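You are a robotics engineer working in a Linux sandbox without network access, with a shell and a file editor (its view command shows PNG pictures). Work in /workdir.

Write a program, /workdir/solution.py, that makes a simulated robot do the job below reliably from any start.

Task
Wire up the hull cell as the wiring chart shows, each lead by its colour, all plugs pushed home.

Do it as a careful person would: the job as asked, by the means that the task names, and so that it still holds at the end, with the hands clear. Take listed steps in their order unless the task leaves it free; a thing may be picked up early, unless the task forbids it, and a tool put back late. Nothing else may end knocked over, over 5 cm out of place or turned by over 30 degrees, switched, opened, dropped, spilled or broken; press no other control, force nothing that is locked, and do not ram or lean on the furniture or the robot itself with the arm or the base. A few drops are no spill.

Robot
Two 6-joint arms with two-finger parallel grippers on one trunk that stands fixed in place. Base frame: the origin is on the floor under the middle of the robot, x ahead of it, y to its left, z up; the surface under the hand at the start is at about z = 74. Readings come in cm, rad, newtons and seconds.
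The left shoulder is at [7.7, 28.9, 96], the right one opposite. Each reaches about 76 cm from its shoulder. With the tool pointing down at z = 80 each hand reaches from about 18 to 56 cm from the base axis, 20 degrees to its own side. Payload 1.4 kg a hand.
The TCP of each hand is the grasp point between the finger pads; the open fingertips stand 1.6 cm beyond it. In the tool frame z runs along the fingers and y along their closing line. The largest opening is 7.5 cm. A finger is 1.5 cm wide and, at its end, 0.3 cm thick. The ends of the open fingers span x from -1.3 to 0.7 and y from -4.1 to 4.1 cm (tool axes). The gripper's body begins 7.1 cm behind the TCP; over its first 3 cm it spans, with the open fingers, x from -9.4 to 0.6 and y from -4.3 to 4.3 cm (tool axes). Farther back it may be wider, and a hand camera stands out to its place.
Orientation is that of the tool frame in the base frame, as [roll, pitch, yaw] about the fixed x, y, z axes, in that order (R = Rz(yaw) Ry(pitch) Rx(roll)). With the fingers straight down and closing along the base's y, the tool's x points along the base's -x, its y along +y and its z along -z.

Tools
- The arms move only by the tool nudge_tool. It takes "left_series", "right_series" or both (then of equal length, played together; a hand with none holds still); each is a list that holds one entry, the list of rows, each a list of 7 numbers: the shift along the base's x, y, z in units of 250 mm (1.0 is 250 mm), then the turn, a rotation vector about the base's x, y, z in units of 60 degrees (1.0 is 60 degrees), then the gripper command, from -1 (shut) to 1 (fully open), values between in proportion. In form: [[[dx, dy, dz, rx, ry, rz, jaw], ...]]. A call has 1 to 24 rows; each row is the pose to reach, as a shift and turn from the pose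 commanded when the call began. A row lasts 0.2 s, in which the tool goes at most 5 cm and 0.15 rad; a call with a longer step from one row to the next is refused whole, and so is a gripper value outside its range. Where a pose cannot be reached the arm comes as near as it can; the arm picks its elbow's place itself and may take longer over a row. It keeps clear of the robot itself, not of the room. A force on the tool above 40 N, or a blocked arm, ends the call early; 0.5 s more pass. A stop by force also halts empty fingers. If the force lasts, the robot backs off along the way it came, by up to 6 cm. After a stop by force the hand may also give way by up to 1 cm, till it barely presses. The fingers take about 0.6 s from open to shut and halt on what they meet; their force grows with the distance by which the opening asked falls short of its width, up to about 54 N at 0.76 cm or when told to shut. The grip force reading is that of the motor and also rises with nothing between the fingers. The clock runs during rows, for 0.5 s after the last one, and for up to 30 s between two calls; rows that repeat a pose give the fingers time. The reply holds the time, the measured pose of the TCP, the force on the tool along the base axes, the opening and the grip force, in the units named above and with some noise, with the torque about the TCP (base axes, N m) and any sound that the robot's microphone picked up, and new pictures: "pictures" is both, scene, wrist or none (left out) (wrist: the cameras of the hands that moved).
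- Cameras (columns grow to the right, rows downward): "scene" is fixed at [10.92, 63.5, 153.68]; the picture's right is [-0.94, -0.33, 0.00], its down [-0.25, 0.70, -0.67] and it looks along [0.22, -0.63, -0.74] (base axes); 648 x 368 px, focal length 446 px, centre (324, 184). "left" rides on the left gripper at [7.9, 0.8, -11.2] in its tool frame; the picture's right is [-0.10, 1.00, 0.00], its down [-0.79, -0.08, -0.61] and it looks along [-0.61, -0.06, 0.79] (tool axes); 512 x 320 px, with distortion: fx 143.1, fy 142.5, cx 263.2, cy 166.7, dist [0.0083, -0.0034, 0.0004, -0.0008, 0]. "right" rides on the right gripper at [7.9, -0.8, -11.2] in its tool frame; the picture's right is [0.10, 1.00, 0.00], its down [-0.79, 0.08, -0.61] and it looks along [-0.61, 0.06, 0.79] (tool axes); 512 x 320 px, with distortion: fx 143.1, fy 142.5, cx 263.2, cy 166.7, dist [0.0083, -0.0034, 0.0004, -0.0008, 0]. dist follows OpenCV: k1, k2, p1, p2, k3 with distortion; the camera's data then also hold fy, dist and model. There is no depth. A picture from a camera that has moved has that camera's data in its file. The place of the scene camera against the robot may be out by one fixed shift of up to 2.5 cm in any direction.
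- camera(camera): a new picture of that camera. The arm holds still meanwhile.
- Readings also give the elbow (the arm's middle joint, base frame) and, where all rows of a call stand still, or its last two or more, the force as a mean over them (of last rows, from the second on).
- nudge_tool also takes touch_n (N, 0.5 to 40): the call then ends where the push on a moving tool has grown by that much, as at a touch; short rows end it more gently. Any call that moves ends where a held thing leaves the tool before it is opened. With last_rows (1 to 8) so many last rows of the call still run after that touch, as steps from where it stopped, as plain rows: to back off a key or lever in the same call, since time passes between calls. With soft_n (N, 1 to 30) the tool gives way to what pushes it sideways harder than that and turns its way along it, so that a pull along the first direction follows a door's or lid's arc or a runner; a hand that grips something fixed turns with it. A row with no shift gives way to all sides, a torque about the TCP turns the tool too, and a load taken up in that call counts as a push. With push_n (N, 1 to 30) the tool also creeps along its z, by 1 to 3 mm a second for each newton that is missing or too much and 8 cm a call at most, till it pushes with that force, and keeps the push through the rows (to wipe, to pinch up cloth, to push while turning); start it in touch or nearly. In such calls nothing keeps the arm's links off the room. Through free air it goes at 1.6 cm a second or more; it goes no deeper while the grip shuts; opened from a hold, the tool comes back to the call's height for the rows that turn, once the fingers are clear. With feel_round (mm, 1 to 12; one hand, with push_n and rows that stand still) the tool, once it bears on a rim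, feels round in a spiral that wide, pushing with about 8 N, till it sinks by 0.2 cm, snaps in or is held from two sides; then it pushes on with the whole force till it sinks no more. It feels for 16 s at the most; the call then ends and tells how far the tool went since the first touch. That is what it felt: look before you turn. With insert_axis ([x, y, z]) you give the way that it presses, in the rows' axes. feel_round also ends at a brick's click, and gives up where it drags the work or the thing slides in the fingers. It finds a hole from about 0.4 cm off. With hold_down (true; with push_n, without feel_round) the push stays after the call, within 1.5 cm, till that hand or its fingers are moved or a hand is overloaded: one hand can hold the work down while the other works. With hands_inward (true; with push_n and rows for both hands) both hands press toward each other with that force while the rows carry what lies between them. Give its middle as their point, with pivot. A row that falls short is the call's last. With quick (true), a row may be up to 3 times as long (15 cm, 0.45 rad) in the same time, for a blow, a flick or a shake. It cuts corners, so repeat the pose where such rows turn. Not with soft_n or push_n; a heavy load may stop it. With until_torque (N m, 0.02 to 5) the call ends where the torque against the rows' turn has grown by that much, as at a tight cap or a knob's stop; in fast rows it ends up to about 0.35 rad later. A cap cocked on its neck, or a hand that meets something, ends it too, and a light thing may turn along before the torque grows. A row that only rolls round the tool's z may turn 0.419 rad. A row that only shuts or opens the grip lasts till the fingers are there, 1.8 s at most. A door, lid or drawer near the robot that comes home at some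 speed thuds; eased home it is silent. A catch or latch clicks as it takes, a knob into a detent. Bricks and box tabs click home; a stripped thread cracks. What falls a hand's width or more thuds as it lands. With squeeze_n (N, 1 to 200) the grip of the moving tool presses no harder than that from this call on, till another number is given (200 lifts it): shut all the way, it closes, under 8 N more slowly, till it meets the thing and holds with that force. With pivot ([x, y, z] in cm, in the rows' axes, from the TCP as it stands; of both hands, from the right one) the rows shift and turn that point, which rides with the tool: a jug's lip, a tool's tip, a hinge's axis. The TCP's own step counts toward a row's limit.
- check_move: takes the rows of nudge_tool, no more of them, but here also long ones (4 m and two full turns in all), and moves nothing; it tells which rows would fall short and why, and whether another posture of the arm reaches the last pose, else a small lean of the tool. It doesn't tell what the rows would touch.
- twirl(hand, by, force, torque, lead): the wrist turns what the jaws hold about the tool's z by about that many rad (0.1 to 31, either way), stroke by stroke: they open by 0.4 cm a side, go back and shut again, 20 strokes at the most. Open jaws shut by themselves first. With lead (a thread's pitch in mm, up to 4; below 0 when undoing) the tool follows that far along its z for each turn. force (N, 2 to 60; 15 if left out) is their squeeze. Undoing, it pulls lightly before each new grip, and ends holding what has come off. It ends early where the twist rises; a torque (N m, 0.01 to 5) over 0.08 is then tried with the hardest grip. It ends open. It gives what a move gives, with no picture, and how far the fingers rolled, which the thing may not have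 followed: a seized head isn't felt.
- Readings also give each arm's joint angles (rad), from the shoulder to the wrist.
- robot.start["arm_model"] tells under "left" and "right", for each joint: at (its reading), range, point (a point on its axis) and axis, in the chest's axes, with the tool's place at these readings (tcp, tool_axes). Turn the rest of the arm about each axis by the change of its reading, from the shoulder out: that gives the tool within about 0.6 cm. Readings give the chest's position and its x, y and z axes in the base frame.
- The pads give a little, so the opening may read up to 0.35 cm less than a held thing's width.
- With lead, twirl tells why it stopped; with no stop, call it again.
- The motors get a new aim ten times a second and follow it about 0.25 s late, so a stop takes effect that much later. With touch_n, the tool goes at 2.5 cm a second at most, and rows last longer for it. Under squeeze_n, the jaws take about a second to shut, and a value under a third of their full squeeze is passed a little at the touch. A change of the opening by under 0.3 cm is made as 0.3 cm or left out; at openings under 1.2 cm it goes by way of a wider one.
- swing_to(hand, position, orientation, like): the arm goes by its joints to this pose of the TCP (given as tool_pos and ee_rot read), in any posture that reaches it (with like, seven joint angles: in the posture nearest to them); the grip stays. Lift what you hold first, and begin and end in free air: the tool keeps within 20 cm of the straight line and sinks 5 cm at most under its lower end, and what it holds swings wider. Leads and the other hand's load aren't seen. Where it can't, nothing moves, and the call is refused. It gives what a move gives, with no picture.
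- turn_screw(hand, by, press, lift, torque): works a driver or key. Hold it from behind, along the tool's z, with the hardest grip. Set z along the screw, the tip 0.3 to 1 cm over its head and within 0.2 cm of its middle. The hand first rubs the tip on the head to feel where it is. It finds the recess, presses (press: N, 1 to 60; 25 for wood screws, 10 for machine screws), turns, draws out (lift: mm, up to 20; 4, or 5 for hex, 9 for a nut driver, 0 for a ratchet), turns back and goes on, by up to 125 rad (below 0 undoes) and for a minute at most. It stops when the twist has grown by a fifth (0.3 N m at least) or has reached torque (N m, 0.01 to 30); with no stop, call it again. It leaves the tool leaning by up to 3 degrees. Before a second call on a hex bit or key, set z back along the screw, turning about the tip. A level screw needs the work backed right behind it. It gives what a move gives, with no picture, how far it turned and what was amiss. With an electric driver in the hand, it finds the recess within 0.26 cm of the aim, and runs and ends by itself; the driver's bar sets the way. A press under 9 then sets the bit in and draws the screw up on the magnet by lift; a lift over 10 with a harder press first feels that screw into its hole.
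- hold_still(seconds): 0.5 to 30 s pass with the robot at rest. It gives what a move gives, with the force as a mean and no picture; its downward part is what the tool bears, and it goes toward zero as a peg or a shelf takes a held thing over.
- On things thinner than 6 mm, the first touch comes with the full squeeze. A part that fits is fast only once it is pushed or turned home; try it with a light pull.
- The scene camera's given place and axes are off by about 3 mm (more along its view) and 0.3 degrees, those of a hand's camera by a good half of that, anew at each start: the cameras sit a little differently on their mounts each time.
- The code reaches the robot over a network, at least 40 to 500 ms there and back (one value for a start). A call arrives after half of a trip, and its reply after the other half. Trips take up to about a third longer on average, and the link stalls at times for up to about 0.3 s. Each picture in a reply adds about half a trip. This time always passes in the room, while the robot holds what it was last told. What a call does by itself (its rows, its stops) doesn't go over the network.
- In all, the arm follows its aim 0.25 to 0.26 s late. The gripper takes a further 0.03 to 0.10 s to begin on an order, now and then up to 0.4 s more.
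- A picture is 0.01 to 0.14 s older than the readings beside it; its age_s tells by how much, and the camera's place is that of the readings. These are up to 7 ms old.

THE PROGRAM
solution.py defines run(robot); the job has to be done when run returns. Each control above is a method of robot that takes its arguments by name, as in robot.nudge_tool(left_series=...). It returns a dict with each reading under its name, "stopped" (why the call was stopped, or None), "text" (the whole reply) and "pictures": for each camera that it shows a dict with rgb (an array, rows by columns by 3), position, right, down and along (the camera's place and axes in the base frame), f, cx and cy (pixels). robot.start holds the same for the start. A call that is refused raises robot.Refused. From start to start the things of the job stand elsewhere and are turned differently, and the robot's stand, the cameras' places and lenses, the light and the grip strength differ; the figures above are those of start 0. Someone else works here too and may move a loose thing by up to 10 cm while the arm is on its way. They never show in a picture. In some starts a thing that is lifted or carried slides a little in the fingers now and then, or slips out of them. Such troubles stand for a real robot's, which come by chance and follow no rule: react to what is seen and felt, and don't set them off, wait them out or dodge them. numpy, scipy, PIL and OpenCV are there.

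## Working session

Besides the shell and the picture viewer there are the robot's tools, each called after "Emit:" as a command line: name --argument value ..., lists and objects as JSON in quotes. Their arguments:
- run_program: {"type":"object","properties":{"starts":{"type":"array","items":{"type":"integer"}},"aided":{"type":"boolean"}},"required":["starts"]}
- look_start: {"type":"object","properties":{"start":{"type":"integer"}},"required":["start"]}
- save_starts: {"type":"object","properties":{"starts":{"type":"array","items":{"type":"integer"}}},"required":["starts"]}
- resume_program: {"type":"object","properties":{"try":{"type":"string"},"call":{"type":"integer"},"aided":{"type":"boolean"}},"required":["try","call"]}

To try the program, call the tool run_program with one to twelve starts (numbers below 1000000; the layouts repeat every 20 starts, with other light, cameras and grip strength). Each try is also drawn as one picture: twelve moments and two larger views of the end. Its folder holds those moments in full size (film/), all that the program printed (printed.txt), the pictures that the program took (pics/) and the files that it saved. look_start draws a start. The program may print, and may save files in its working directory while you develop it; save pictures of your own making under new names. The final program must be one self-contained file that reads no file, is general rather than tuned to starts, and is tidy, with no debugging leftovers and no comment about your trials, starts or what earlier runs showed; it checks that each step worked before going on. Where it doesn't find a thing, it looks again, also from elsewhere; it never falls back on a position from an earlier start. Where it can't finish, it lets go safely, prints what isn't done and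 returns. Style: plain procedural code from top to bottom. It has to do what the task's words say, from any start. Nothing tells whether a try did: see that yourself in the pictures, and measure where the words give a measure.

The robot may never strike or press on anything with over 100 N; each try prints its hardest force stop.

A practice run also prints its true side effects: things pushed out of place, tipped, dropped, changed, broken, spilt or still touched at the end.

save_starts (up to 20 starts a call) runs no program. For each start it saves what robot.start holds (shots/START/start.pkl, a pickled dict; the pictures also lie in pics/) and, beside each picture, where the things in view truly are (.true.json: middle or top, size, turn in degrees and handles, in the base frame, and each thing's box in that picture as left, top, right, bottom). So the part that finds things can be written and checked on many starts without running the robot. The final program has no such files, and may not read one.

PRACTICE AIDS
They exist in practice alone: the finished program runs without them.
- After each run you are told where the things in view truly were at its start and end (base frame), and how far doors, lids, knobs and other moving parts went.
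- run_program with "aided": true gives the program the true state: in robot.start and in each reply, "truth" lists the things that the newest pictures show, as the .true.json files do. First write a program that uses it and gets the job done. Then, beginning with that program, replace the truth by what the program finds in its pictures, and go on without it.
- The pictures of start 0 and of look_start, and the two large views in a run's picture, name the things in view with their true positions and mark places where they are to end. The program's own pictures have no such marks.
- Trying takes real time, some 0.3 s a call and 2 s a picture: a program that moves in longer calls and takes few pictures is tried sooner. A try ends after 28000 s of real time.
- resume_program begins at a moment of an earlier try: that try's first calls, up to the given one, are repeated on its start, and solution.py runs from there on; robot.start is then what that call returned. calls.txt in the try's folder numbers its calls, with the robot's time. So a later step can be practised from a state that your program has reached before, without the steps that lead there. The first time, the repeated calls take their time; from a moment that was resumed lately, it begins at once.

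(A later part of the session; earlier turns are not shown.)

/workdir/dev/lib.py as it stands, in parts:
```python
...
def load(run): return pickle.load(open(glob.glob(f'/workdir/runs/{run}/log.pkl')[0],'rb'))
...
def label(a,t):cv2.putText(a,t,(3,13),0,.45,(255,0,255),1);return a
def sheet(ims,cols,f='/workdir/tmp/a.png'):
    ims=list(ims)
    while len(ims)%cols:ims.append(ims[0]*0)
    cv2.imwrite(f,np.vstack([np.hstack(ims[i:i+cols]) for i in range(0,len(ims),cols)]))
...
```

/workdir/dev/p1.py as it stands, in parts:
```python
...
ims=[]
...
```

```bash
cd /workdir; cat parts/j_insert.py parts/k_run.py
```

```text
# ---------------------------------------------------------------- pushing a plug home

# Pitch and yaw about the pin, in degrees, that are tried when a plug wedges in its socket.
TWISTS = [(0, 0), (2.5, 0), (-2.5, 0), (0, 2.2), (0, -2.2), (5, 0), (-5, 0),
          (2.5, 2.2), (2.5, -2.2), (-2.5, -2.2), (-2.5, 2.2), (0, 4.4), (0, -4.4)]


def plugging_pose(job, hand, socket, place, twist=(0, 0)):
    """The tool's pose when the held plug lies along the socket's axis, at place from its seat."""
    tip = pose((BODY + PIN, 0, 0))
    plug = seated_pose(job, socket) @ tip @ pose(place, turn(np.r_[0, twist] * DEG)) @ inverse(tip)
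    return plug @ inverse(job["arms"][hand]["held"]["grip"])


def pin_place(job, hand, socket):
    """How far the held plug's pin is from where it is when seated, in the device's axes."""
    plug = inverse(seated_pose(job, socket)) @ tool_pose(job, hand) @ job["arms"][hand]["held"]["grip"]
    return carry(plug, (BODY + PIN, 0, 0)) - (BODY + PIN, 0, 0)


def press(job, hand, socket, place, force, rows=12, twist=(0, 0)):
    """Aim the joints so that with the pin at place they give just that force, and the plug stays straight."""
    arm = job["arms"][hand]
    joints = joints_for(job, hand, plugging_pose(job, hand, socket, place, twist), arm["joints"], 0)
    if joints is not None:
        tool, slope = jacobian(arm, joints)
        force = seated_pose(job, socket)[:3, :3] @ force
        lever = carry(tool @ arm["held"]["grip"], (BODY, 0, 0)) - tool[:3, 3]
        torque = slope.T @ np.r_[force, np.cross(lever, force)] / 100
        with contextlib.suppress(Trouble):    # a stop only ends this push
            shake(job, hand, joints + arm["droop"] + torque / STIFFNESS, rows, 2)
    check_hold(job, hand)
    return pin_place(job, hand, socket)


def standing_back(job, hand, socket, side, height):
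    """The tool's pose with the pin some way before the socket, as far as the robot's deck leaves room."""
    for back in (6.4, 5.5, 4.7, 4.0, 3.4, 2.9):
        tool = plugging_pose(job, hand, socket, (-back, side, height))
        joints = joints_for(job, hand, tool, margin=-0.1)
        room = clearance(tool, hand_points(2 * HALF), [SLAB])
        if room > 1.2 and (joints is None or deck_gap(job, hand, joints) > 1.2):
            break
    return tool


def stand_before(job, hand, socket, side, height):
    if distance_between(tool_pose(job, hand), standing_back(job, hand, socket, side, height)) > 2:
        travel(job, hand, standing_back(job, hand, socket, side, max(height, 3)))
    slide(job, hand, standing_back(job, hand, socket, side, height))
    check_hold(job, hand)


def line_up(job, hand, socket):
    """Bring the pin just before the socket, seeing both in one picture on the way."""
    device, sighted = SOCKETS[socket][0], False
    if np.linalg.norm(pin_place(job, hand, socket)) < 3:
        slide(job, hand, standing_back(job, hand, socket, 0, 0))
    stand_before(job, hand, socket, 0, -0.5)
    for side, height in ((0, -0.5), (7, 7), (-7, 7), (4, 12), (-4, 12), (0, -1.7)):
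        with contextlib.suppress(Trouble):    # another place will do
            stand_before(job, hand, socket, side, height)
        check_hold(job, hand)
        view = look(job, hand)
        track_device(job, view, device)
        see_held(job, view)
        sighted |= sockets_seen(view, device) > 1
        say("sighted", side, height, sockets_seen(view, device), np.sqrt(np.diag(job["covariance"])[device_part(device)]) / (1, 1, DEG))
        if sighted and is_known(job, device):
            break
    if not sighted:
        raise Trouble("the socket is not to be seen")
    stand_before(job, hand, socket, 0, -0.5)
    settle(job, hand, plugging_pose(job, hand, socket, (-PIN - 1.2, 0, -2.0)), 0.5)
    view = look(job, hand)
    see_held(job, view)
    say("lined up", socket in view["sighting"][3], len(view["sighting"][3]))
    settle(job, hand, plugging_pose(job, hand, socket, (-PIN - 1.0, 0, 0)), 0.25)


def likeliest_spot(tried, spread):
    """Where the hole most likely is, given where the pin has stood on the panel."""
    spots = np.array(list(itertools.product(np.arange(-0.7, 0.71, 0.05), repeat=2)))
    chance = np.exp(-0.5 * ((spots / spread) ** 2).sum(1))
    for spot in tried:
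        chance *= 1 - 0.9 * np.exp(-0.5 * ((spots - spot) ** 2).sum(1) / 0.15 ** 2)
    return spots[chance.argmax()]


def has_snapped(job):
    return any("snap" in sound for sound in job["sounds"])


def find_hole(job, hand, socket):
    """Rub the pin lightly over the panel till a firmer push makes it sink in.

    Returns how deep the panel's face lies, and whether the pin is in.
    """
    tried, depths, target, lead, face = [], [], np.zeros(2), np.zeros(2), np.inf
    place = press(job, hand, socket, (0.3 - PIN, 0, 0), (1, 0, 0))
    for _ in range(12):
        lead = np.clip(lead + 0.6 * (target - place[1:]), -0.6, 0.6)
        place = press(job, hand, socket, (place[0] + 0.2, *(target + lead)), (1, 0, 0))
        pushed = press(job, hand, socket, place + (0.2, 0, 0), (12, 0, -3), 8)
        face = min(face, place[0])
        note("rub", target, lead, place, pushed)
        sunk = pushed[0] > min(face + 0.5, np.median(depths or [np.inf]) + 0.3)
        still = len(tried) > 1 and np.abs(place[1:] - tried[-2]).max() < 0.1
        stuck = still and min(pushed[0], *depths[-2:]) > face + 0.3
        if sunk or stuck or has_snapped(job):
            say("entered", len(tried), place, pushed)
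            return face, True
        tried.append(place[1:])
        depths.append(pushed[0])
        target = likeliest_spot(tried, 0.2)
        if max(depths) > face + 0.5:    # the face lies nearer than it seemed, so the pin was in the hole there
            target = tried.pop(np.argmax(depths))
            depths.remove(max(depths))
    return face, False


def push_home(job, hand, socket, face):
    """Push till the plug snaps in. Where it wedges, ease off, turn it a little about the pin and push again.

    Bearing down as well keeps a light device from sliding.
    """
    rounds = [((0, 0), (17, 21, 24))] + [(twist, (24,)) for twist in TWISTS[1:]]
    rounds += [(twist, (28,)) for twist in TWISTS[:5]]
    place = pin_place(job, hand, socket)
    for twist, forces in rounds:
        if len(forces) == 1:
            place = press(job, hand, socket, place, (4, 0, 0), 7, twist)
        depth = place[0]
        for force in forces:
            if has_snapped(job):
                return
            depth = press(job, hand, socket, (depth + 0.2, *place[1:]), (force, 0, -10), 6, twist)[0]
            say("push", twist, force, depth - face, "SNAP" * has_snapped(job))
            if not 0.55 < depth - face < 2.4 or has_snapped(job):
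                return
        place = np.r_[depth - 0.2, place[1:]]


def draw_out(job, hand, socket, face):
    """Work the pin out of the socket without dragging the device along. Whether it is out."""
    place = pin_place(job, hand, socket)
    for force, twist in itertools.product(((-6, 0, 1.5), (-10, 0, -3)), TWISTS):
        if place[0] < face - 0.3:
            return True
        place = press(job, hand, socket, place - (0.3, 0, 0), force, 7, twist)
        say("pull", twist, force, place[0] - face)
    return False


def plug_in(job, hand, socket):
    """Carry the held plug to the socket, push it home and let go of it."""
    for _ in range(2):
        line_up(job, hand, socket)
        job["sounds"] = []
        face, entered = find_hole(job, hand, socket)
        if entered:
            push_home(job, hand, socket, face)
        say("snap" if has_snapped(job) else "NO snap", entered)
        place = press(job, hand, socket, pin_place(job, hand, socket) - (0.3, 0, 0), (0, 0, 0), 6)
        slid = max(place[0] - face - PIN - 0.2, 0)
        say("slid", place[0] - face)
        loosen_device(job, SOCKETS[socket][0], 0.1 + slid, (0.7 + 5 * slid + 2 * (not has_snapped(job))) * DEG)
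        if has_snapped(job) or not draw_out(job, hand, socket, face):
            job["plugged"].add(socket)
            job["wedged"] |= set() if has_snapped(job) else {socket}
            job["arms"][hand]["held"] = None
            set_fingers(job, hand, 3.0)
            slide(job, hand, shifted(tool_pose(job, hand), seated_pose(job, socket)[:3, :3] @ (-3, 0, 5)))
            return
    raise Trouble("the plug won't go in")


# ---------------------------------------------------------------- the job

def free_hand(job, step):
    """After a step that failed: lay down what the hand still holds, open it and lift it clear."""
    hand, arm = step["hand"], job["arms"][step["hand"]]
    for attempt in range(4):
        try:
            tool = tool_pose(job, hand)
            if arm["held"] and attempt < 3 and clearance(tool, hand_points(2 * HALF), device_boxes(job)) < 4:
                slide(job, hand, shifted(tool, (-5, 0, 1)))
            if arm["held"] and arm["gap"] > 0.9 and attempt < 2:
                rise(job, hand, 82)
                put_down(job, hand, arm["held"]["from"] if attempt else place_for(job, step))
            if arm["held"]:
                expect_plug(job, arm["held"]["colour"], tool[:3, 3])
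                arm["held"] = None
            if arm["opening"] < 3:
                set_fingers(job, hand, max(arm["gap"] + 1.5, 3.2))
            rise(job, hand)
            return
        except Trouble as trouble:
            print("While freeing the", hand, "hand:", trouble)


def take_step(job, step):
    hand, colour, socket = step["hand"], step["plug"]["colour"], None
    try:
        closer = go_to_plug(job, step)
        if closer is None:
            return
        step = dict(closer, hoist=step.get("hoist"))
        tell(job, step)
        place = None if step["socket"] else place_for(job, step)
        pick(job, step)
        mark(job, "picked")
        draw_through(job, hand)
        socket = step["socket"]
        if socket:
            if step["hoist"]:
                hoist(job, hand, socket)
            plug_in(job, hand, socket)
            for plug in loose_plugs(job, colour):    # the cord has moved it
                forget(job, plug)
        else:
            job["leads"][colour]["shifts"] += 1
            put_down(job, hand, place)
    except Trouble as trouble:
        say("TROUBLE", trouble)
        job["misses"].append(dict(step, socket=socket))
        free_hand(job, step)


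def check_plugs(job):
    """Look at the plugs in their sockets, and strike out those that are seen not to be there."""
    unseen, empty = set(job["plugged"]), []
    body = np.array(list(itertools.product((-1.3, -0.7, -0.1), (-0.3, 0.3), [0])))
    for (ahead, side), device in itertools.product(((-7, 0), (-9, 7), (-9, -7)), DEVICES):
        if unseen & set(sockets_of(device)):
            frame = device_pose(job["state"], device) @ pose((ahead, side, 14))
            view = look_from(job, hand_for(job, frame[1, 3]), hand_pose(frame[:3, 3], heading(frame), 5 * DEG))
            if view:
                view = without_shadows(dict(view, covers=hand_covers(view)))
                for socket in sorted(unseen):
                    points = carry(seated_pose(job, socket), body)
                    tone = sample(view["tone"][SOCKETS[socket][1]], pixels_of(view, points)).mean()
                    note("check", socket, tone, in_sight(job, view, points, 32).all())
                    if tone > 0.6 and in_sight(job, view, points, 40).all():
                        unseen.remove(socket)
                    empty += [socket] * bool(tone < 0.4 and in_sight(job, view, points, 28).all())
    job["plugged"] -= {socket for socket in unseen if empty.count(socket) > 1}
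    say("checked", unseen, empty)


def take_stock(job):
    """Find all plugs. The leads that lie nearest to the devices are to come first,
    so that cords are drawn over one another as little as may be."""
    find_edges(job)
    for _ in range(18):
        missing = [colour for colour in CHART if is_missing(job, colour)]
        if missing:
            search(job, missing)
    job["order"].sort(key=lambda colour: -np.mean([plug["pose"][0, 3] for plug in loose_plugs(job, colour)] or [50]))
    ys = [plug["pose"][1, 3] for plug in job["loose"]] + [socket_pose(job["state"], socket)[1, 3] for socket in SOCKETS]
    xs = [plug["pose"][0, 3] for plug in job["loose"]]
    job["edges"] = [min(job["edges"][0], *xs, 30), min(job["edges"][1], *ys)]
    job["span"] = min(ys), max(ys)    # where the table is known to be free
    find_caught(job)
    for lead in job["leads"].values():
        lead["looks"] = 0
    say("stock", job["order"], len(job["stations"]), [(p["colour"], p["pose"][:2, 3].round().tolist()) for p in job["loose"]])


def wire_up(job):
    """Plug in lead after lead, searching for a plug wherever one is missing."""
    for _ in range(200):
        mark(job, "step")
        if not leads_in_order(job):
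            check_plugs(job)
            if not leads_in_order(job):
                return
        colours = leads_in_order(job)
        missing = [colour for colour in colours if is_missing(job, colour) and job["leads"][colour]["looks"] < 20]
        urgent = colours[0] in missing and job["leads"][colours[0]]["looks"] < 8
        step = None if urgent else plan(job)
        lost = [colour for colour in missing if job["leads"][colour]["looks"] > 5 + 2 * job["leads"][colour]["tugs"]
                and not loose_plugs(job, colour)]
        if lost:
            tug(job, lost[0], None)
        elif step and step["hand"] is None:
            tug(job, step["plug"]["colour"], step["plug"])
        elif step:
            tell(job, step)
            take_step(job, step)
        elif missing:
            say("search", missing, urgent)
            search(job, missing[:1] if urgent else missing)
        else:
            return



def run(robot):
    job = new_job(robot)
    try:
        survey(job)
        take_stock(job)
        wire_up(job)
    except Trouble as trouble:
        print("Had to stop:", trouble)
    for hand in HANDS:
        try:
            park(job, hand)
        except Trouble as trouble:
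            print("The", hand, "hand is not parked:", trouble)
    for socket, (device, colour, _) in SOCKETS.items():
        if socket not in job["plugged"]:
            print("Not done: there is no", colour, "plug in", socket, "of the", device)
        elif socket in job["wedged"]:
            print("Not done: the", colour, "plug in", socket, "of the", device, "is not pushed home")
    if len(job["plugged"] - job["wedged"]) == len(SOCKETS):
        print("All leads are wired as the chart shows, and each plug has snapped home.")
```

```bash
cd /workdir; cat dev/p1.py; ls runs/044_start103/film; awk '{printf "%s:%s:%s ", $1,$2,$3}' runs/044_start103/calls.txt | head -c 300; echo; head -5 runs/044_start103/calls.txt; grep -c camera runs/044_start103/calls.txt; cd dev; PYTHONPATH=. python p1.py 044_start103 250 560 1
```

```text
from lib import *
import json,os
# p1.py RUN t0 t1 [step] [cols] : wrist pictures of a tidy run between two times
run=sys.argv[1];t0,t1=map(float,sys.argv[2:4]);step=int(sys.argv[4]) if len(sys.argv)>4 else 1
C=[l.split() for l in open(f'/workdir/runs/{run}/calls.txt')];cams=[(int(c[0]),float(c[1])) for c in C if len(c)>3 and c[3]=='camera']
F=[f for f in sorted(glob.glob(f'/workdir/runs/{run}/pics/*.png'),key=lambda f:int(os.path.basename(f).split('_')[0])) if not os.path.basename(f).startswith('000')]
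ims=[]
for (n,t),f in [x for x in zip(cams,F) if t0<=x[0][1]<=t1][::step][:20]:
    a=cv2.imread(f)[::-1,::-1];a=(255*(a/255.)**.75).astype(np.uint8)[40:,56:456]
    ims.append(label(np.ascontiguousarray(a),'%d %.0fs %s'%(n,t,os.path.basename(f)[:-4])))
print(len(cams),len(F),len(ims));sheet(ims,4)
00_0s.png
01_50s.png
02_106s.png
03_175s.png
04_271s.png
05_423s.png
06_594s.png
07_777s.png
08_962s.png
09_1193s.png
10_1472s.png
11_1810s.png
1:4.8:s 2:7.3:s 3:7.4:s 4:10.9:s 5:11.0:s 6:13.1:s 7:13.2:s 8:16.3:s 9:16.4:s 10:19.4:s 11:19.6:s 12:22.6:s 13:22.8:s 14:25.8:s 15:25.9:s 16:31.6:s 17:33.6:s 18:37.9:s 19:38.0:s 20:41.3:s 21:41.4:s 22:43.7:s 23:43.8:s 24:46.8:s 25:47.0:s 26:49.8:s 27:49.9:s 28:53.0:s 29:53.1:s 30:56.2:s 31:56.3:s 32
1 4.8 s nudge_tool
2 7.3 s nudge_tool
3 7.4 s camera
4 10.9 s nudge_tool
5 11.0 s camera
148Traceback (most recent call last):
  File "/workdir/dev/p1.py", line 1, in <module>
    from lib import *
  File "/workdir/dev/lib.py", line 1, in <module>
    import glob,pickle,sys,types,numpy as np,cv2
ModuleNotFoundError: No module named 'cv2'
```

View /workdir/tmp/a.png

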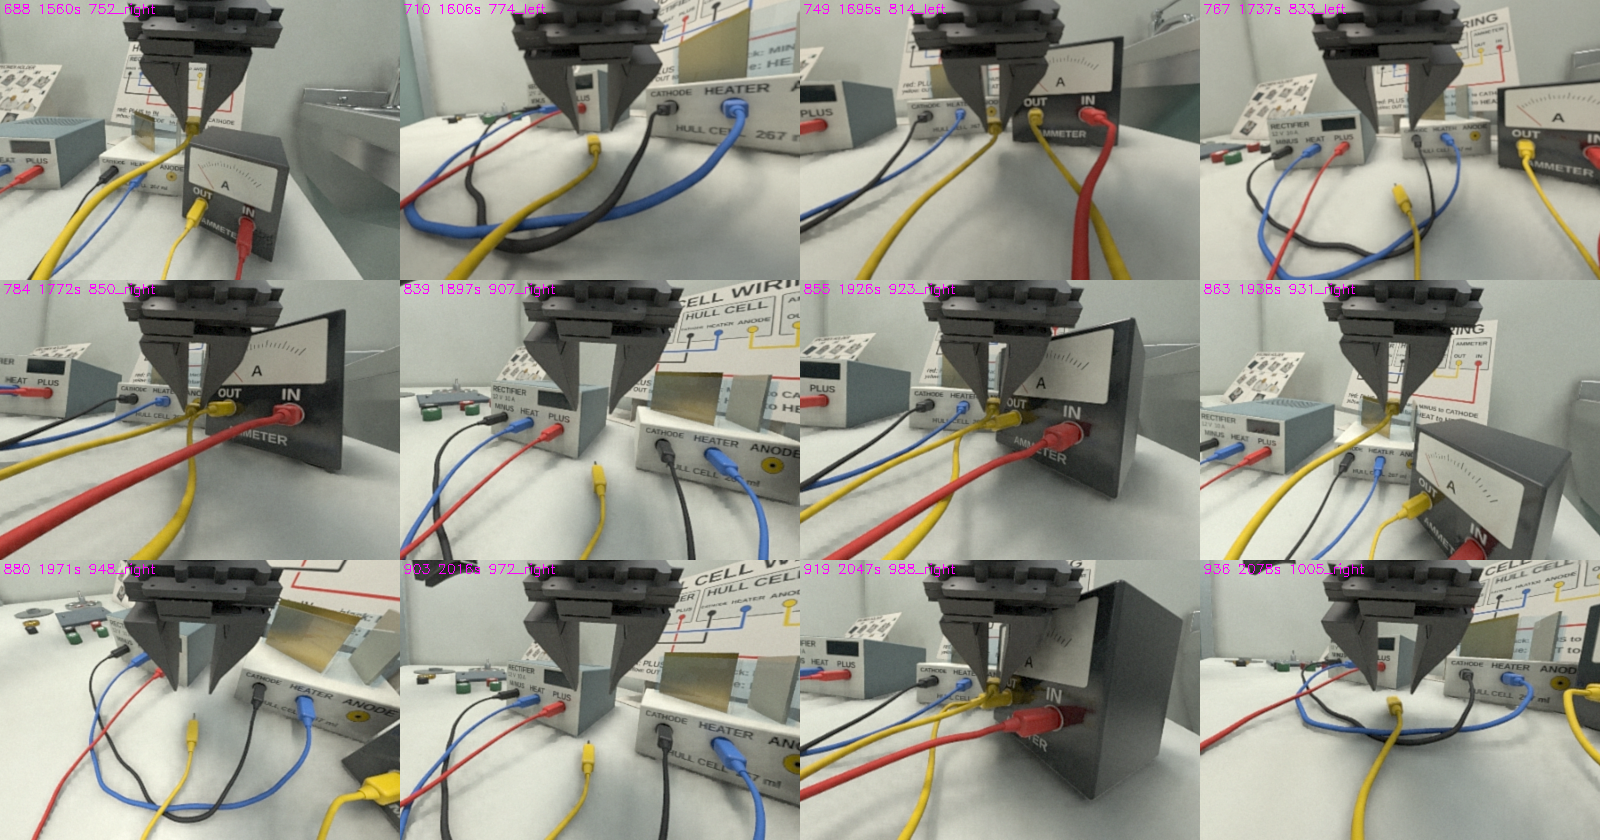

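```bash
cd /workdir; echo $PYTHONPATH; python dev/p1.py 044_start103 280 560 1
```

```text
148 148 12
```

View /workdir/tmp/a.png

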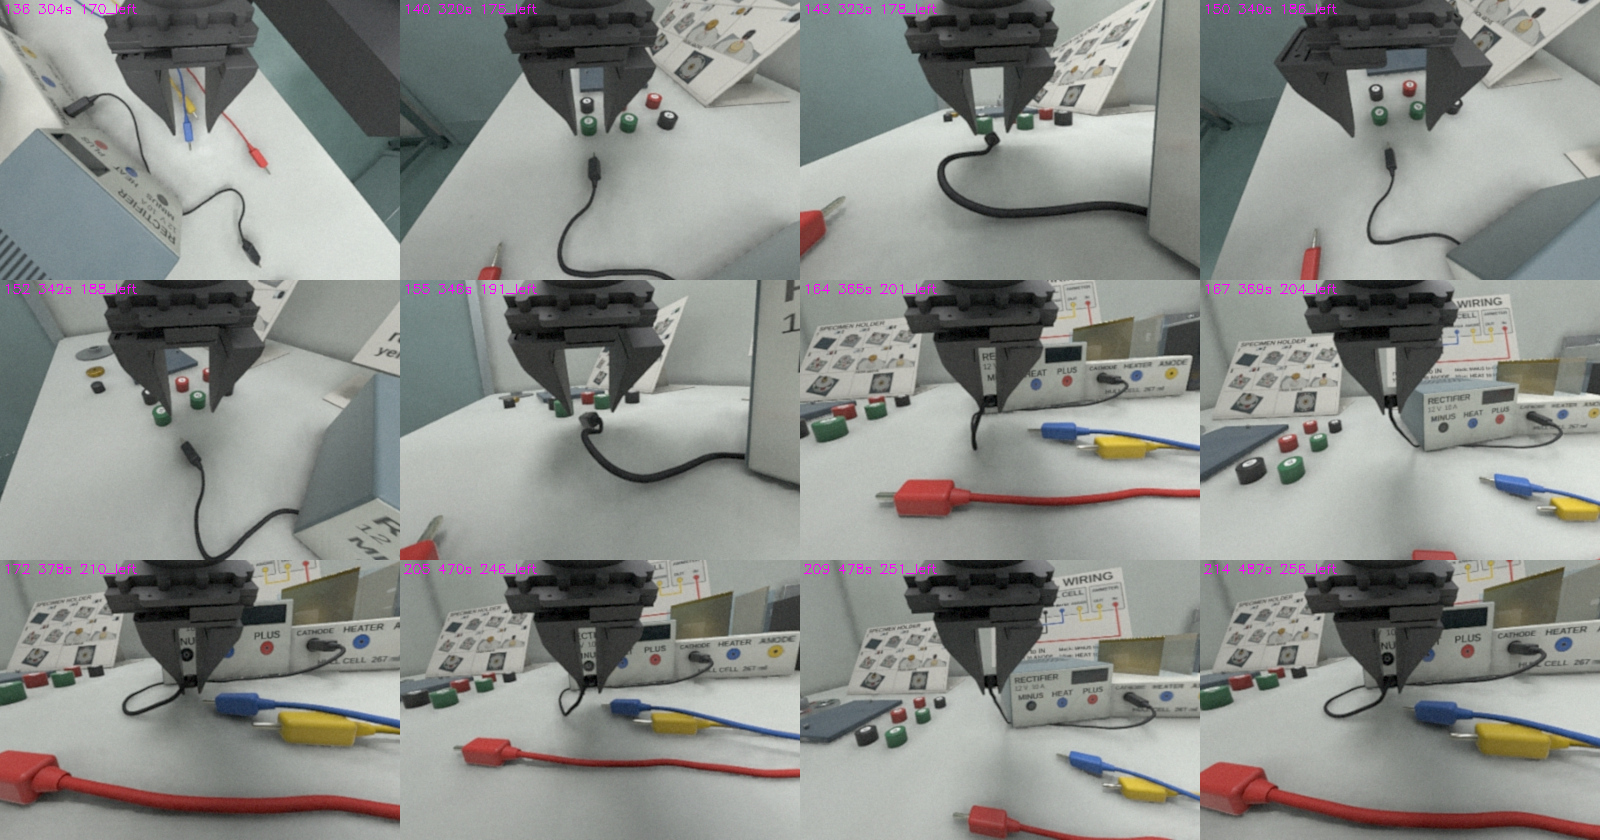

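```bash
cd /workdir; cat > dev/p2.py <<'E'
from lib import *
import os
# p2.py RUN n... : zoomed wrist pictures (by picture number)
run=sys.argv[1];ims=[]
for n in sys.argv[2:]:
    f=glob.glob(f'/workdir/runs/{run}/pics/{int(n):03d}_*.png')[0]
    a=cv2.imread(f)[::-1,::-1];a=(255*(a/255.)**.55).astype(np.uint8)[110:210,195:295]
    ims.append(label(cv2.resize(a,None,fx=4,fy=4,interpolation=cv2.INTER_CUBIC),os.path.basename(f)[:-4]))
sheet(ims,4)
E
python dev/p2.py 044_start103 178 188 191 201 204 210 246 256; python dev/p1.py 044_start103 560 1000 1 >/dev/null; cp tmp/a.png tmp/b.png;python dev/p2.py 044_start103 178 188 191 201 204 210 246 256
```

```text
(no output)
```

View /workdir/tmp/a.png

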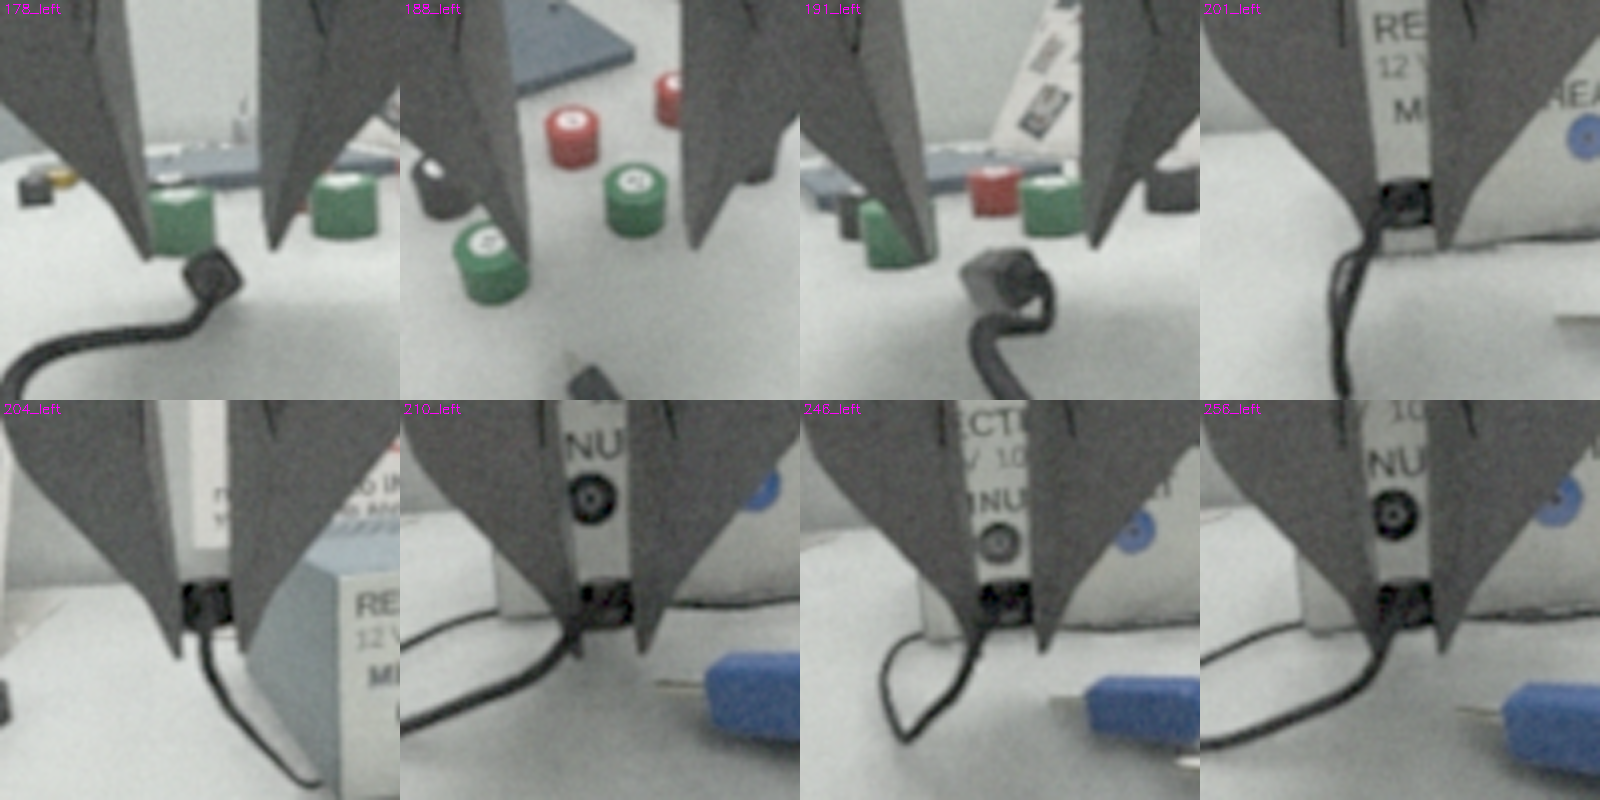

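View /workdir/tmp/b.png

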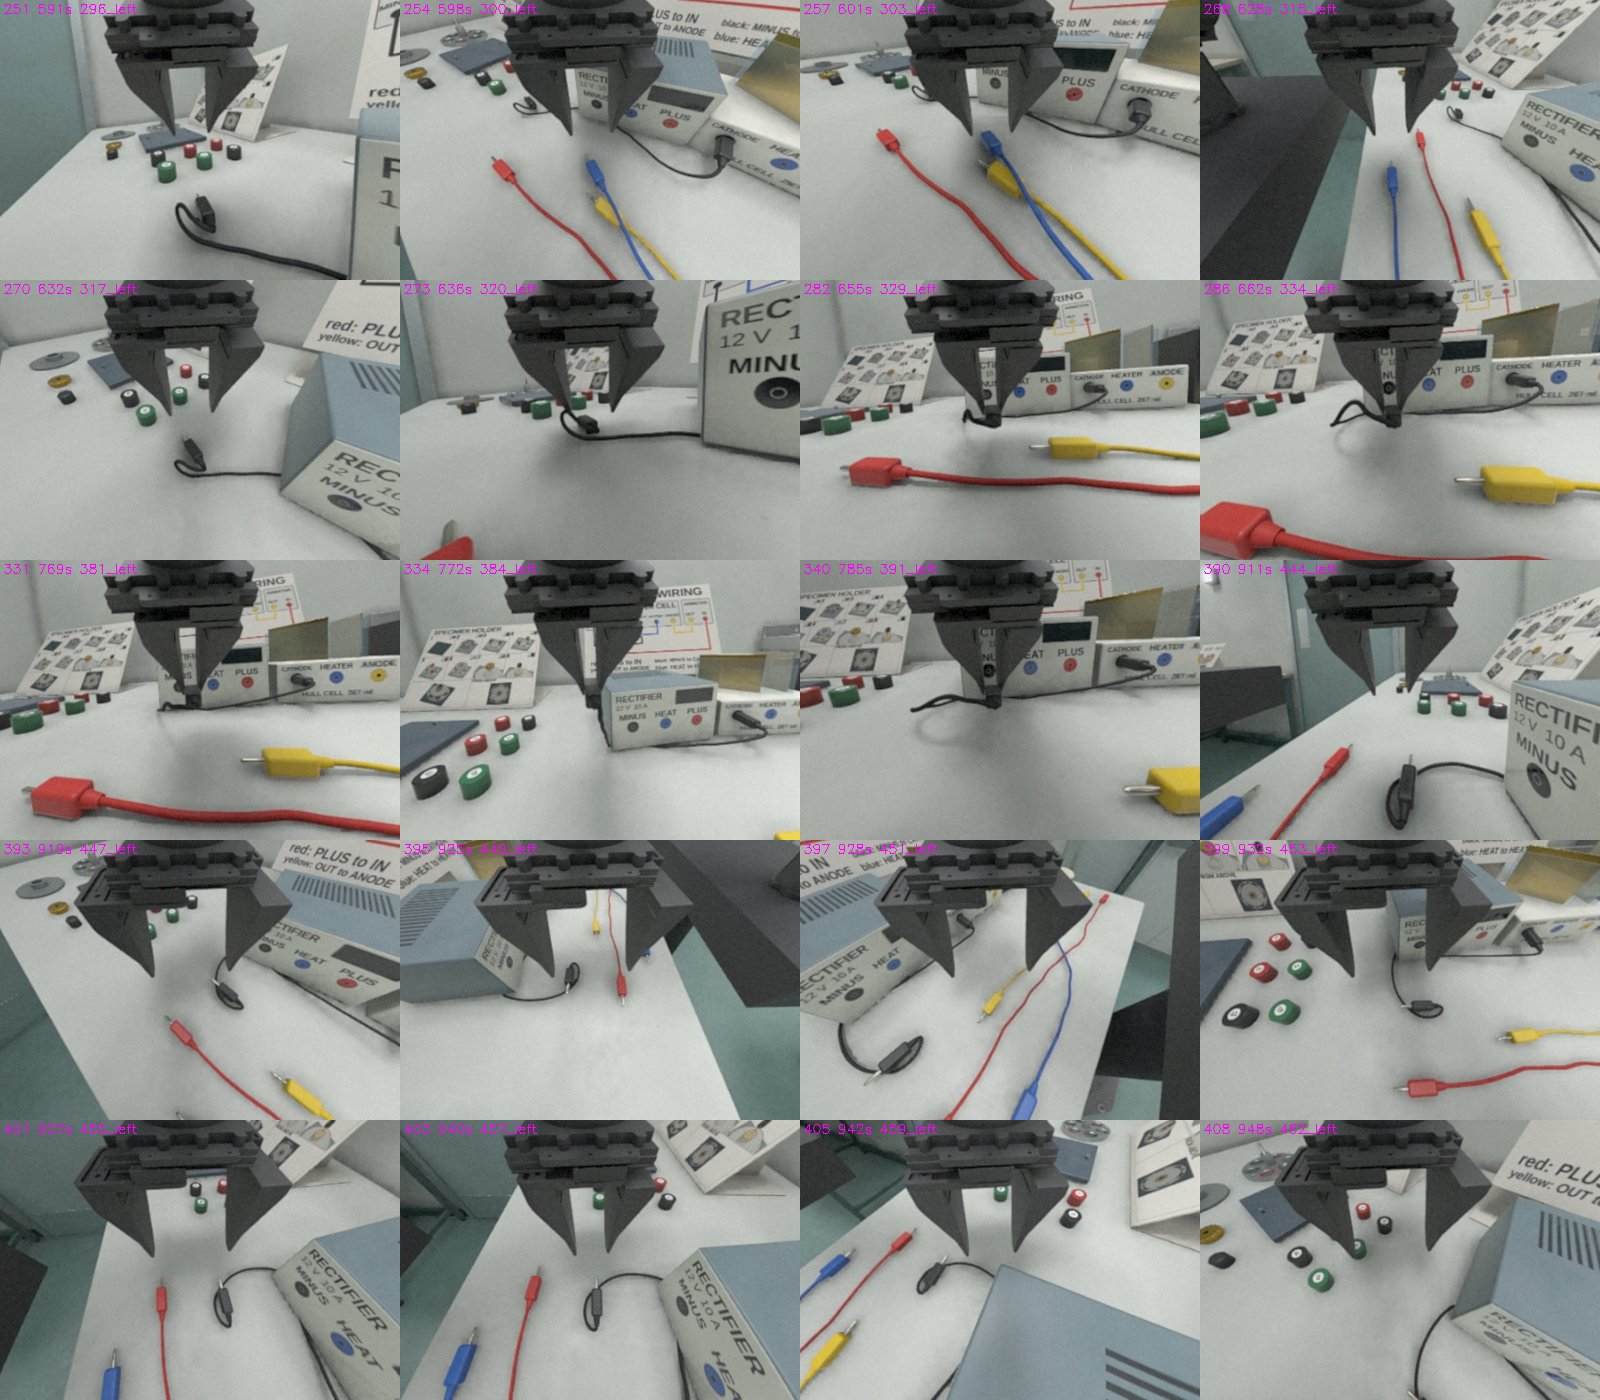

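```bash
cd /workdir; f=$(ls shots/3/pics/*left*.true.json | head -1); python - <<E
import json
d=json.load(open("$f"))
for t in (d if isinstance(d,list) else d.get('things',d)):
    if 'black' in str(t)[:60] and 'specimen' not in str(t)[:60]: print(t)
E
cat dev/dbg.py dev/full.py mk.sh; cat parts/e_plugs.py
```

```text
{'name': 'black lead', 'centre': [47.0, 23.0, 74.3], 'corners': [[44.3, 2.1, 74.7], [49.6, 43.8, 74.6], [49.6, 43.8, 74.6], [44.3, 2.1, 74.7]], 'top_z': 74.7, 'box': [198, 146, 340, 158]}
{'name': 'black plug', 'centre': [50.0, 46.5, 74.8], 'size': [1.4, 1.4, 5.8], 'yaw': 82.0, 'tilt': 94, 'foot_top_z': [73.9, 75.7], 'box': [339, 155, 360, 161]}
{'name': 'black plug', 'centre': [43.9, -0.5, 74.7], 'size': [1.4, 1.4, 5.8], 'yaw': 82.0, 'tilt': 90, 'foot_top_z': [74.0, 75.4], 'box': [179, 143, 198, 150]}
# ---------------------------------------------------------------- debugging
import pickle, time, traceback, sys, copy
np.set_printoptions(precision=2, suppress=True, linewidth=220)
LOG = {"f": None, "n": 0, "replies": [], "job": None, "marks": [], "views": [], "limit": 1700}
def fmt(a): return [("%.2f" % x if isinstance(x, (float, np.floating)) else x) for x in a]
def note(*a):
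    if LOG["f"] is None: LOG["f"] = open("notes.txt", "w")
    print("[%d]" % LOG["n"], *fmt(a), file=LOG["f"], flush=True)
def say(*a): note("*", *a)
def loud(*a): say(*a); print("[%d]" % LOG["n"], *fmt(a))
def tell(job, step):
    g = step["grip"]; p = step["plug"]
    say("STEP", p["colour"], p["pose"][:2, 3], round(heading(p["pose"]) / DEG), step["hand"], step["socket"] or "shift", "skew/tilt/lean", [round(g[k] / DEG) for k in ("skew", "tilt", "lean")], "back" * g["back"], "high" * (g["high"] > 0), "clutter", clutter(job, p, g), "HOIST" * bool(step.get("hoist")), "cost", step["cost"], "share", p["share"], "r", round(p["range"]))
def slim(job):
    j = copy.deepcopy({k: v for k, v in job.items() if k not in ("robot", "reply", "loose", "decoys", "misses", "view", "views")})
    for k in ("loose", "decoys"): j[k] = [dict(p, view=p["view"]["n"]) for p in job[k]]
    j["misses"] = [dict(m, plug=dict(m["plug"], view=None)) for m in job["misses"]]
    return j
def mark(job, name):
    LOG["job"] = job
    LOG["marks"].append((LOG["n"], name, slim(job))); note("mark", name, "cpu", round(time.process_time()))
    if name == "step" and job["reply"]["time"] > LOG["limit"] and len(job["plugged"]) < 8: raise TimeUp()
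class TimeUp(Exception): pass
def seen(job, view):
    LOG["job"] = job
    view["n"] = LOG["n"]
    LOG["views"].append(dict({k: v for k, v in view.items() if k not in ("tone", "level", "bright", "green")}, job=slim(job), truth=LOG["replies"][-1][2].get("truth")))
class Spy:
    def __init__(self, robot): self.r = robot; self.start = robot.start; self.Refused = robot.Refused; LOG["replies"].append(("start", {}, dict(robot.start)))
    def __getattr__(self, name):
        def call(**kw):
            r = getattr(self.r, name)(**kw); LOG["n"] += 1
            LOG["replies"].append((name, kw, dict(r)))
            if name == "nudge_tool":
                h = "left" if "left_series" in kw else "right"
                note("   ", h[0], len(kw[h + "_series"][0]), "t", r["time"], r[h + "_tool_pos"], "F", r[h + "_ft_force"], "gap", r[h + "_finger_gap"], r[h + "_grip_force"], r["stopped"] or "", r.get("heard") or "")
            return r
        return call
def dump():
    pickle.dump([(a, b, {k: v for k, v in r.items() if k != "pictures" or a == "start"}) for a, b, r in LOG["replies"]], open("log.pkl", "wb"))
    pickle.dump(LOG["marks"], open("marks.pkl", "wb")); pickle.dump(LOG["views"], open("views.pkl", "wb"))
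def revive(job, v):
    w = new_view(job, v["hand"], v["lens"]); w.update({k: v[k] for k in v if k not in ("job",)}); return w
def restore(robot, run, call):
    import glob
    d = glob.glob(f"/workdir/runs/{run}")[0]
    job = [m[2] for m in pickle.load(open(d + "/marks.pkl", "rb")) if m[0] == call][-1]
    LOG["views"] = [v for v in pickle.load(open(d + "/views.pkl", "rb")) if v["n"] <= call]; V = {v["n"]: v for v in LOG["views"]}
    for p in job["loose"]: p["view"] = without_shadows(revive(job, V[p["view"]]))
    for p in job["decoys"]: p["view"] = {"n": 0}
    job["view"] = revive(job, LOG["views"][-1]); job["robot"] = Spy(robot); LOG["n"] = call; job.setdefault("sounds", []); job.setdefault("wedged", set()); job["views"] = []; job.setdefault("edges", [13, -55]); [l.setdefault(k, d) for l in job["leads"].values() for k, d in (("tugs", 0), ("caught", None), ("drawn", False), ("long_end", 39))]; [a.setdefault("stopped", False) for a in job["arms"].values()]; [a["held"].setdefault("tail", 0) for a in job["arms"].values() if a["held"]]
    if "left_tool_pos" in robot.start: take_in(job, robot.start)
    return job
def brief(job):
    L = open("notes.txt").read().split("\n")
    loud("plugged", len(job["plugged"]), "steps", sum("gripped" in l for l in L), "cpu", round(time.process_time()), [l.split("TROUBLE ")[1][:28] for l in L if "TROUBLE" in l][:8])

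final_run = run
def run(robot):
    try: final_run(Spy(robot))
    except TimeUp: loud("time is up")
    except Exception: loud(traceback.format_exc()[-600:])
    finally: dump(); brief(LOG["job"])
#!/bin/bash
cd /workdir; cat parts/[a-y]_*.py dev/dbg.py dev/$1.py > solution.py; python -m py_compile solution.py
# ---------------------------------------------------------------- finding the plugs

def device_boxes(job):
    return [(device_pose(job["state"], device), (0, -width / 2, 0), (depth, width / 2, height))
            for device, (depth, width, height) in DEVICES.items() if device in job["found"]]


def free_sockets(job, colour):
    return [socket for socket in CHART[colour] if socket not in job["plugged"]]


def loose_plugs(job, colour):
    return [plug for plug in job["loose"] if plug["colour"] == colour]


def foreign_plugs(job, colour):
    return [plug for plug in job["loose"] if plug["colour"] != colour]


def in_sight(job, view, spots, limit):
    """Which spots the picture shows, from no farther than limit."""
    eye, free = view["camera"][:3, 3], np.ones(view["lens"]["rgb"].shape[:2], np.float32)
    for polygon in view["covers"]:
        cv2.fillConvexPoly(free, polygon.round().astype(np.int32), 0)
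    distance = np.linalg.norm(spots - eye, axis=-1)
    seen = (sample(cv2.erode(free, np.ones((7, 7))), pixels_of(view, spots)) > 0.9) & (distance < limit)
    seen &= (spots - eye) @ view["camera"][:3, 2] > 0.35 * distance
    for box in device_boxes(job) + [SLAB]:
        seen &= ~box_hides(eye, spots, box)
    return seen


def is_on_table(job, spots):
    return (spots[..., :2] > np.subtract(job["edges"], 2)).all(-1)


def cord_behind(view, colour, frame):
    """How clearly a cord of the colour leads away from the sleeve, from 0 to 1."""
    bends = np.stack(np.meshgrid(np.linspace(-0.6, 0.6, 9), *[np.linspace(-0.6, 0.6, 7)] * 2), -1).reshape(-1, 3)
    angles = np.cumsum(bends[:, [0, 1, 1, 2, 2]], 1)
    along = np.stack([-np.cos(angles), np.sin(angles), 0 * angles], -1)
    line = 0.8 * np.cumsum(along, 1) - (BODY + SLEEVE, 0, 0.3)
    across = np.cross((0, 0, 0.9), along)
    level = view["level"][colour]
    middle, left, right = (sample(level, pixels_of(view, carry(frame, line + side * across)), np.nan)
                           for side in (0, 1, -1))
    ridge = (middle - np.maximum(left, right)) / max(0.7 * sample(level, pixels_of(view, frame[None, :3, 3]))[0], 0.1)
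    ridge = np.minimum(ridge, 2 * sample(view["tone"][colour], pixels_of(view, carry(frame, line))))
    return np.nan_to_num(np.clip(ridge, -0.3, 1), nan=0.35).mean(1).max()


def match_plug(view, colour, spot, yaws):
    """The score and pose of the plug lying near spot that best matches the picture."""
    eye, tone, matches = view["camera"][:3, 3], view["tone"][colour], []
    scale = view["lens"]["f"] / ((spot - eye) @ view["camera"][:3, 2])
    shifts = np.array(list(itertools.product(np.arange(-0.6, 0.61, 0.2), repeat=2))) * scale
    body = np.array(list(itertools.product((-1.2, -0.4, 0.4, 1.2), (-0.45, 0.45), (-0.45, 0.45))))
    neck = np.array([(-BODY - 0.4, 0, 0), (-BODY - 0.8, 0, 0), (-BODY - SLEEVE, 0, 0)])
    for yaw in yaws:
        frame = flat_pose(*spot, yaw)
        points, normals = rim(outlines(view, frame, plug_shape()))
        around = (points + normals * max(0.3 * scale, 1.5))[::len(points) // 30 + 1]
        around = around[outside(view["covers"], around) > 2]
        if len(around) > 8:
            inside, sleeve = (sample(tone, pixels_of(view, carry(frame, part)) + shifts[:, None]).mean(1)
                              for part in (body, neck))
            score = 0.8 * inside + 0.2 * sleeve - sample(tone, around + shifts[:, None]).mean(1)
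            ray = rays_of(view, [pixels_of(view, spot) + shifts[score.argmax()]])[0]
            matches.append((score.max(), flat_pose(*(eye + ray * (spot[2] - eye[2]) / ray[2]), yaw)))
    matches = sorted(matches, key=lambda match: -match[0])[:8]
    return max([(score + 0.3 * cord_behind(view, colour, frame), frame) for score, frame in matches],
               key=lambda match: match[0], default=(-1, None))


def fit_plug(view, colour, frame, prior, covers, reaches=(2.5, 1.5, 1.5)):
    """Refine a plug's pose; prior is the covariance of its shifts and turns, about its own axes."""
    def moved(numbers):
        return frame @ pose(numbers[:3], turn(numbers[3:]))

    fit = fit_outline(view, colour, lambda numbers: outlines(view, moved(numbers), plug_shape()),
                      np.zeros(6), prior, covers, reaches)
    if fit is None:
        return None
    points = rim(outlines(view, moved(fit[0]), plug_shape()))[0]
    points = points[((points > 3) & (points + 4 < view["bright"].shape[::-1])).all(1)]
    return {"colour": colour, "pose": moved(fit[0]), "doubt": fit[1], "view": view,
            "range": np.linalg.norm(frame[:3, 3] - view["camera"][:3, 3]),
            "share": fit[2] / max((outside(covers, points) > 2.5).sum(), 12)}


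def best_start(view, colour, frame, shifts, covers):
    """The plug's pose after whichever of the shifts, in its own axes, lays its outline best round the colour."""
    def score(start):
        points, normals = rim(outlines(view, start, plug_shape()))
        free = outside(covers, points + 2 * normals) > 1
        inner, outer = (sample(view["tone"][colour], (points + step * normals)[free]) for step in (-1.5, 2))
        return (inner - outer).sum() / max(free.sum(), 12)

    return max((frame @ pose(shift) for shift in shifts), key=score)


def plugs_in(view, colour, spots, seen):
    """The plugs of a colour that lie at any of the seen spots, which form a grid over the table."""
    tone = sample(view["tone"][colour], pixels_of(view, spots))
    heap = cv2.GaussianBlur(tone, (0, 0), 2.4)
    peak = heap - cv2.GaussianBlur(tone, (0, 0), 8)
    seen = seen & (heap > 0.42) & (peak > 0.25) & (peak >= ndimage.maximum_filter(peak, 13))
    plugs = []
    for spot in spots[seen][np.argsort(-peak[seen])][:8]:
        score, frame = match_plug(view, colour, spot, np.arange(0, 360, 15) * DEG)
        plug = None
        if score > 0.65:
            plug = fit_plug(view, colour, frame, doubt(0.6, 0.6, 0.2, 0.05, 0.06, 0.2), view["covers"])
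        note("plug", colour, spot, score, plug and plug["share"], plug and cord_behind(view, colour, plug["pose"]), plug and plug["pose"][:3, 3], plug and heading(plug["pose"]) / DEG, plug and plug["range"])
        if plug and plug["share"] > (0.5 if plug["range"] < CLOSE else 0.65):
            if plug["share"] > 0.9 or cord_behind(view, colour, plug["pose"]) > 0.25:
                if all(distance_between(plug["pose"], other["pose"]) > 1.2 for other in plugs):
                    plugs.append(plug)
    return plugs


def table_spots(height):
    xs, ys = np.arange(13, 66, 0.25), np.arange(-60, 65, 0.25)
    return np.stack(np.meshgrid(xs, ys, TABLE + height, indexing="ij"), -1)[:, :, 0]


def cords_in(job, view, colour):
    """The straight stretches of the colour's cord that the view shows, each as if a plug lay there."""
    spots = table_spots(CORD)
    tone = sample(view["tone"][colour], pixels_of(view, spots))
    ridge = cv2.GaussianBlur(tone, (0, 0), 1) - cv2.GaussianBlur(tone, (0, 0), 4)
    seen = in_sight(job, view, spots, 30) & is_on_table(job, spots - (3, 3, 0)) & (spots[..., 1] < job["span"][1] + 3)
    for box in device_boxes(job):
        seen &= box_distance(spots, box) > 1.5
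    lines = np.stack(np.meshgrid(np.linspace(-2, 2, 11), (0, 0.8, -0.8), 0), -1)[:, :, 0]
    yaws, stretches = np.arange(0, 180, 6) * DEG, []
    lines = np.array([carry(flat_pose(0, 0, 0, yaw), lines) for yaw in yaws])
    seen &= (ridge > 0.12) & (ridge >= np.minimum(*(ndimage.maximum_filter1d(ridge, 5, axis) for axis in (0, 1))))
    for spot in spots[seen][np.argsort(-ridge[seen])]:
        if any(np.linalg.norm(spot - stretch["pose"][:3, 3]) < 1.5 for stretch in stretches):
            continue
        tones = sample(view["tone"][colour], pixels_of(view, spot + lines))
        scores = np.percentile(tones[:, 0], 25, axis=-1) - tones[:, 1:].mean(-1).max(1)
        if scores.max() > (0.6 if colour == "black" else 0.3):
            frame = flat_pose(*spot[:2], TABLE + HALF, yaws[cv2.blur(scores, (1, 3)).argmax()])
            stretches.append({"colour": colour, "pose": frame, "view": view})
    return stretches


def note_plugs(job, view):
    """Bring the list of loose plugs up to date, and return those that the view shows."""
    view, spots = without_shadows(view), table_spots(HALF)
    job["views"].append(view)
    seen = in_sight(job, view, spots, 34) & is_on_table(job, spots)
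    found = [plug for colour in CHART if free_sockets(job, colour) for plug in plugs_in(view, colour, spots, seen)
             if plug["range"] < CLOSE or sum(is_same(plug, decoy) for decoy in job["decoys"]) < 2]
    for lead in job["leads"].values():
        lead["chance"] = lead["chance"] * (1 - 0.8 * in_sight(job, view, GROUND, 30))
    job["loose"] = [old for old in job["loose"] if not any(is_same(old, plug) for plug in found)]
    for old in job["loose"]:
        if in_sight(job, view, old["pose"][None, :3, 3], CLOSE)[0]:
            forget(job, old)
    job["loose"] = found + job["loose"]
    return found


def is_same(plug, other):
    return plug["colour"] == other["colour"] and distance_between(plug["pose"], other["pose"]) < 4


def ground_near(spot):
    return 1 / (1 + ((GROUND - spot)[:, :2] ** 2).sum(1) / 7 ** 2) ** 2


def expect_plug(job, colour, spot):
    """Note that a plug is to be looked for near spot."""
    job["leads"][colour]["chance"] = ground_near(spot)


def forget(job, plug):
    job["loose"] = [other for other in job["loose"] if other is not plug]
    expect_plug(job, plug["colour"], plug["pose"][:3, 3])
```

```bash
cd /workdir; cat > solution.py <<'E'
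def run(robot):
    for r in (robot.start, robot.camera(camera="scene")):
        for t in r.get("truth", []):
            if "plug" in t["name"] or t["name"] in ("rectifier", "hull cell", "ammeter"):
                print({k: t[k] for k in t if k not in ("box",)})
    r = robot.hold_still(seconds=0.5)
    print({k: r[k] for k in r if k.endswith("tool_pos") or k.endswith("ee_rot") or k.endswith("gap")})
E
```

```text
(no output)
```

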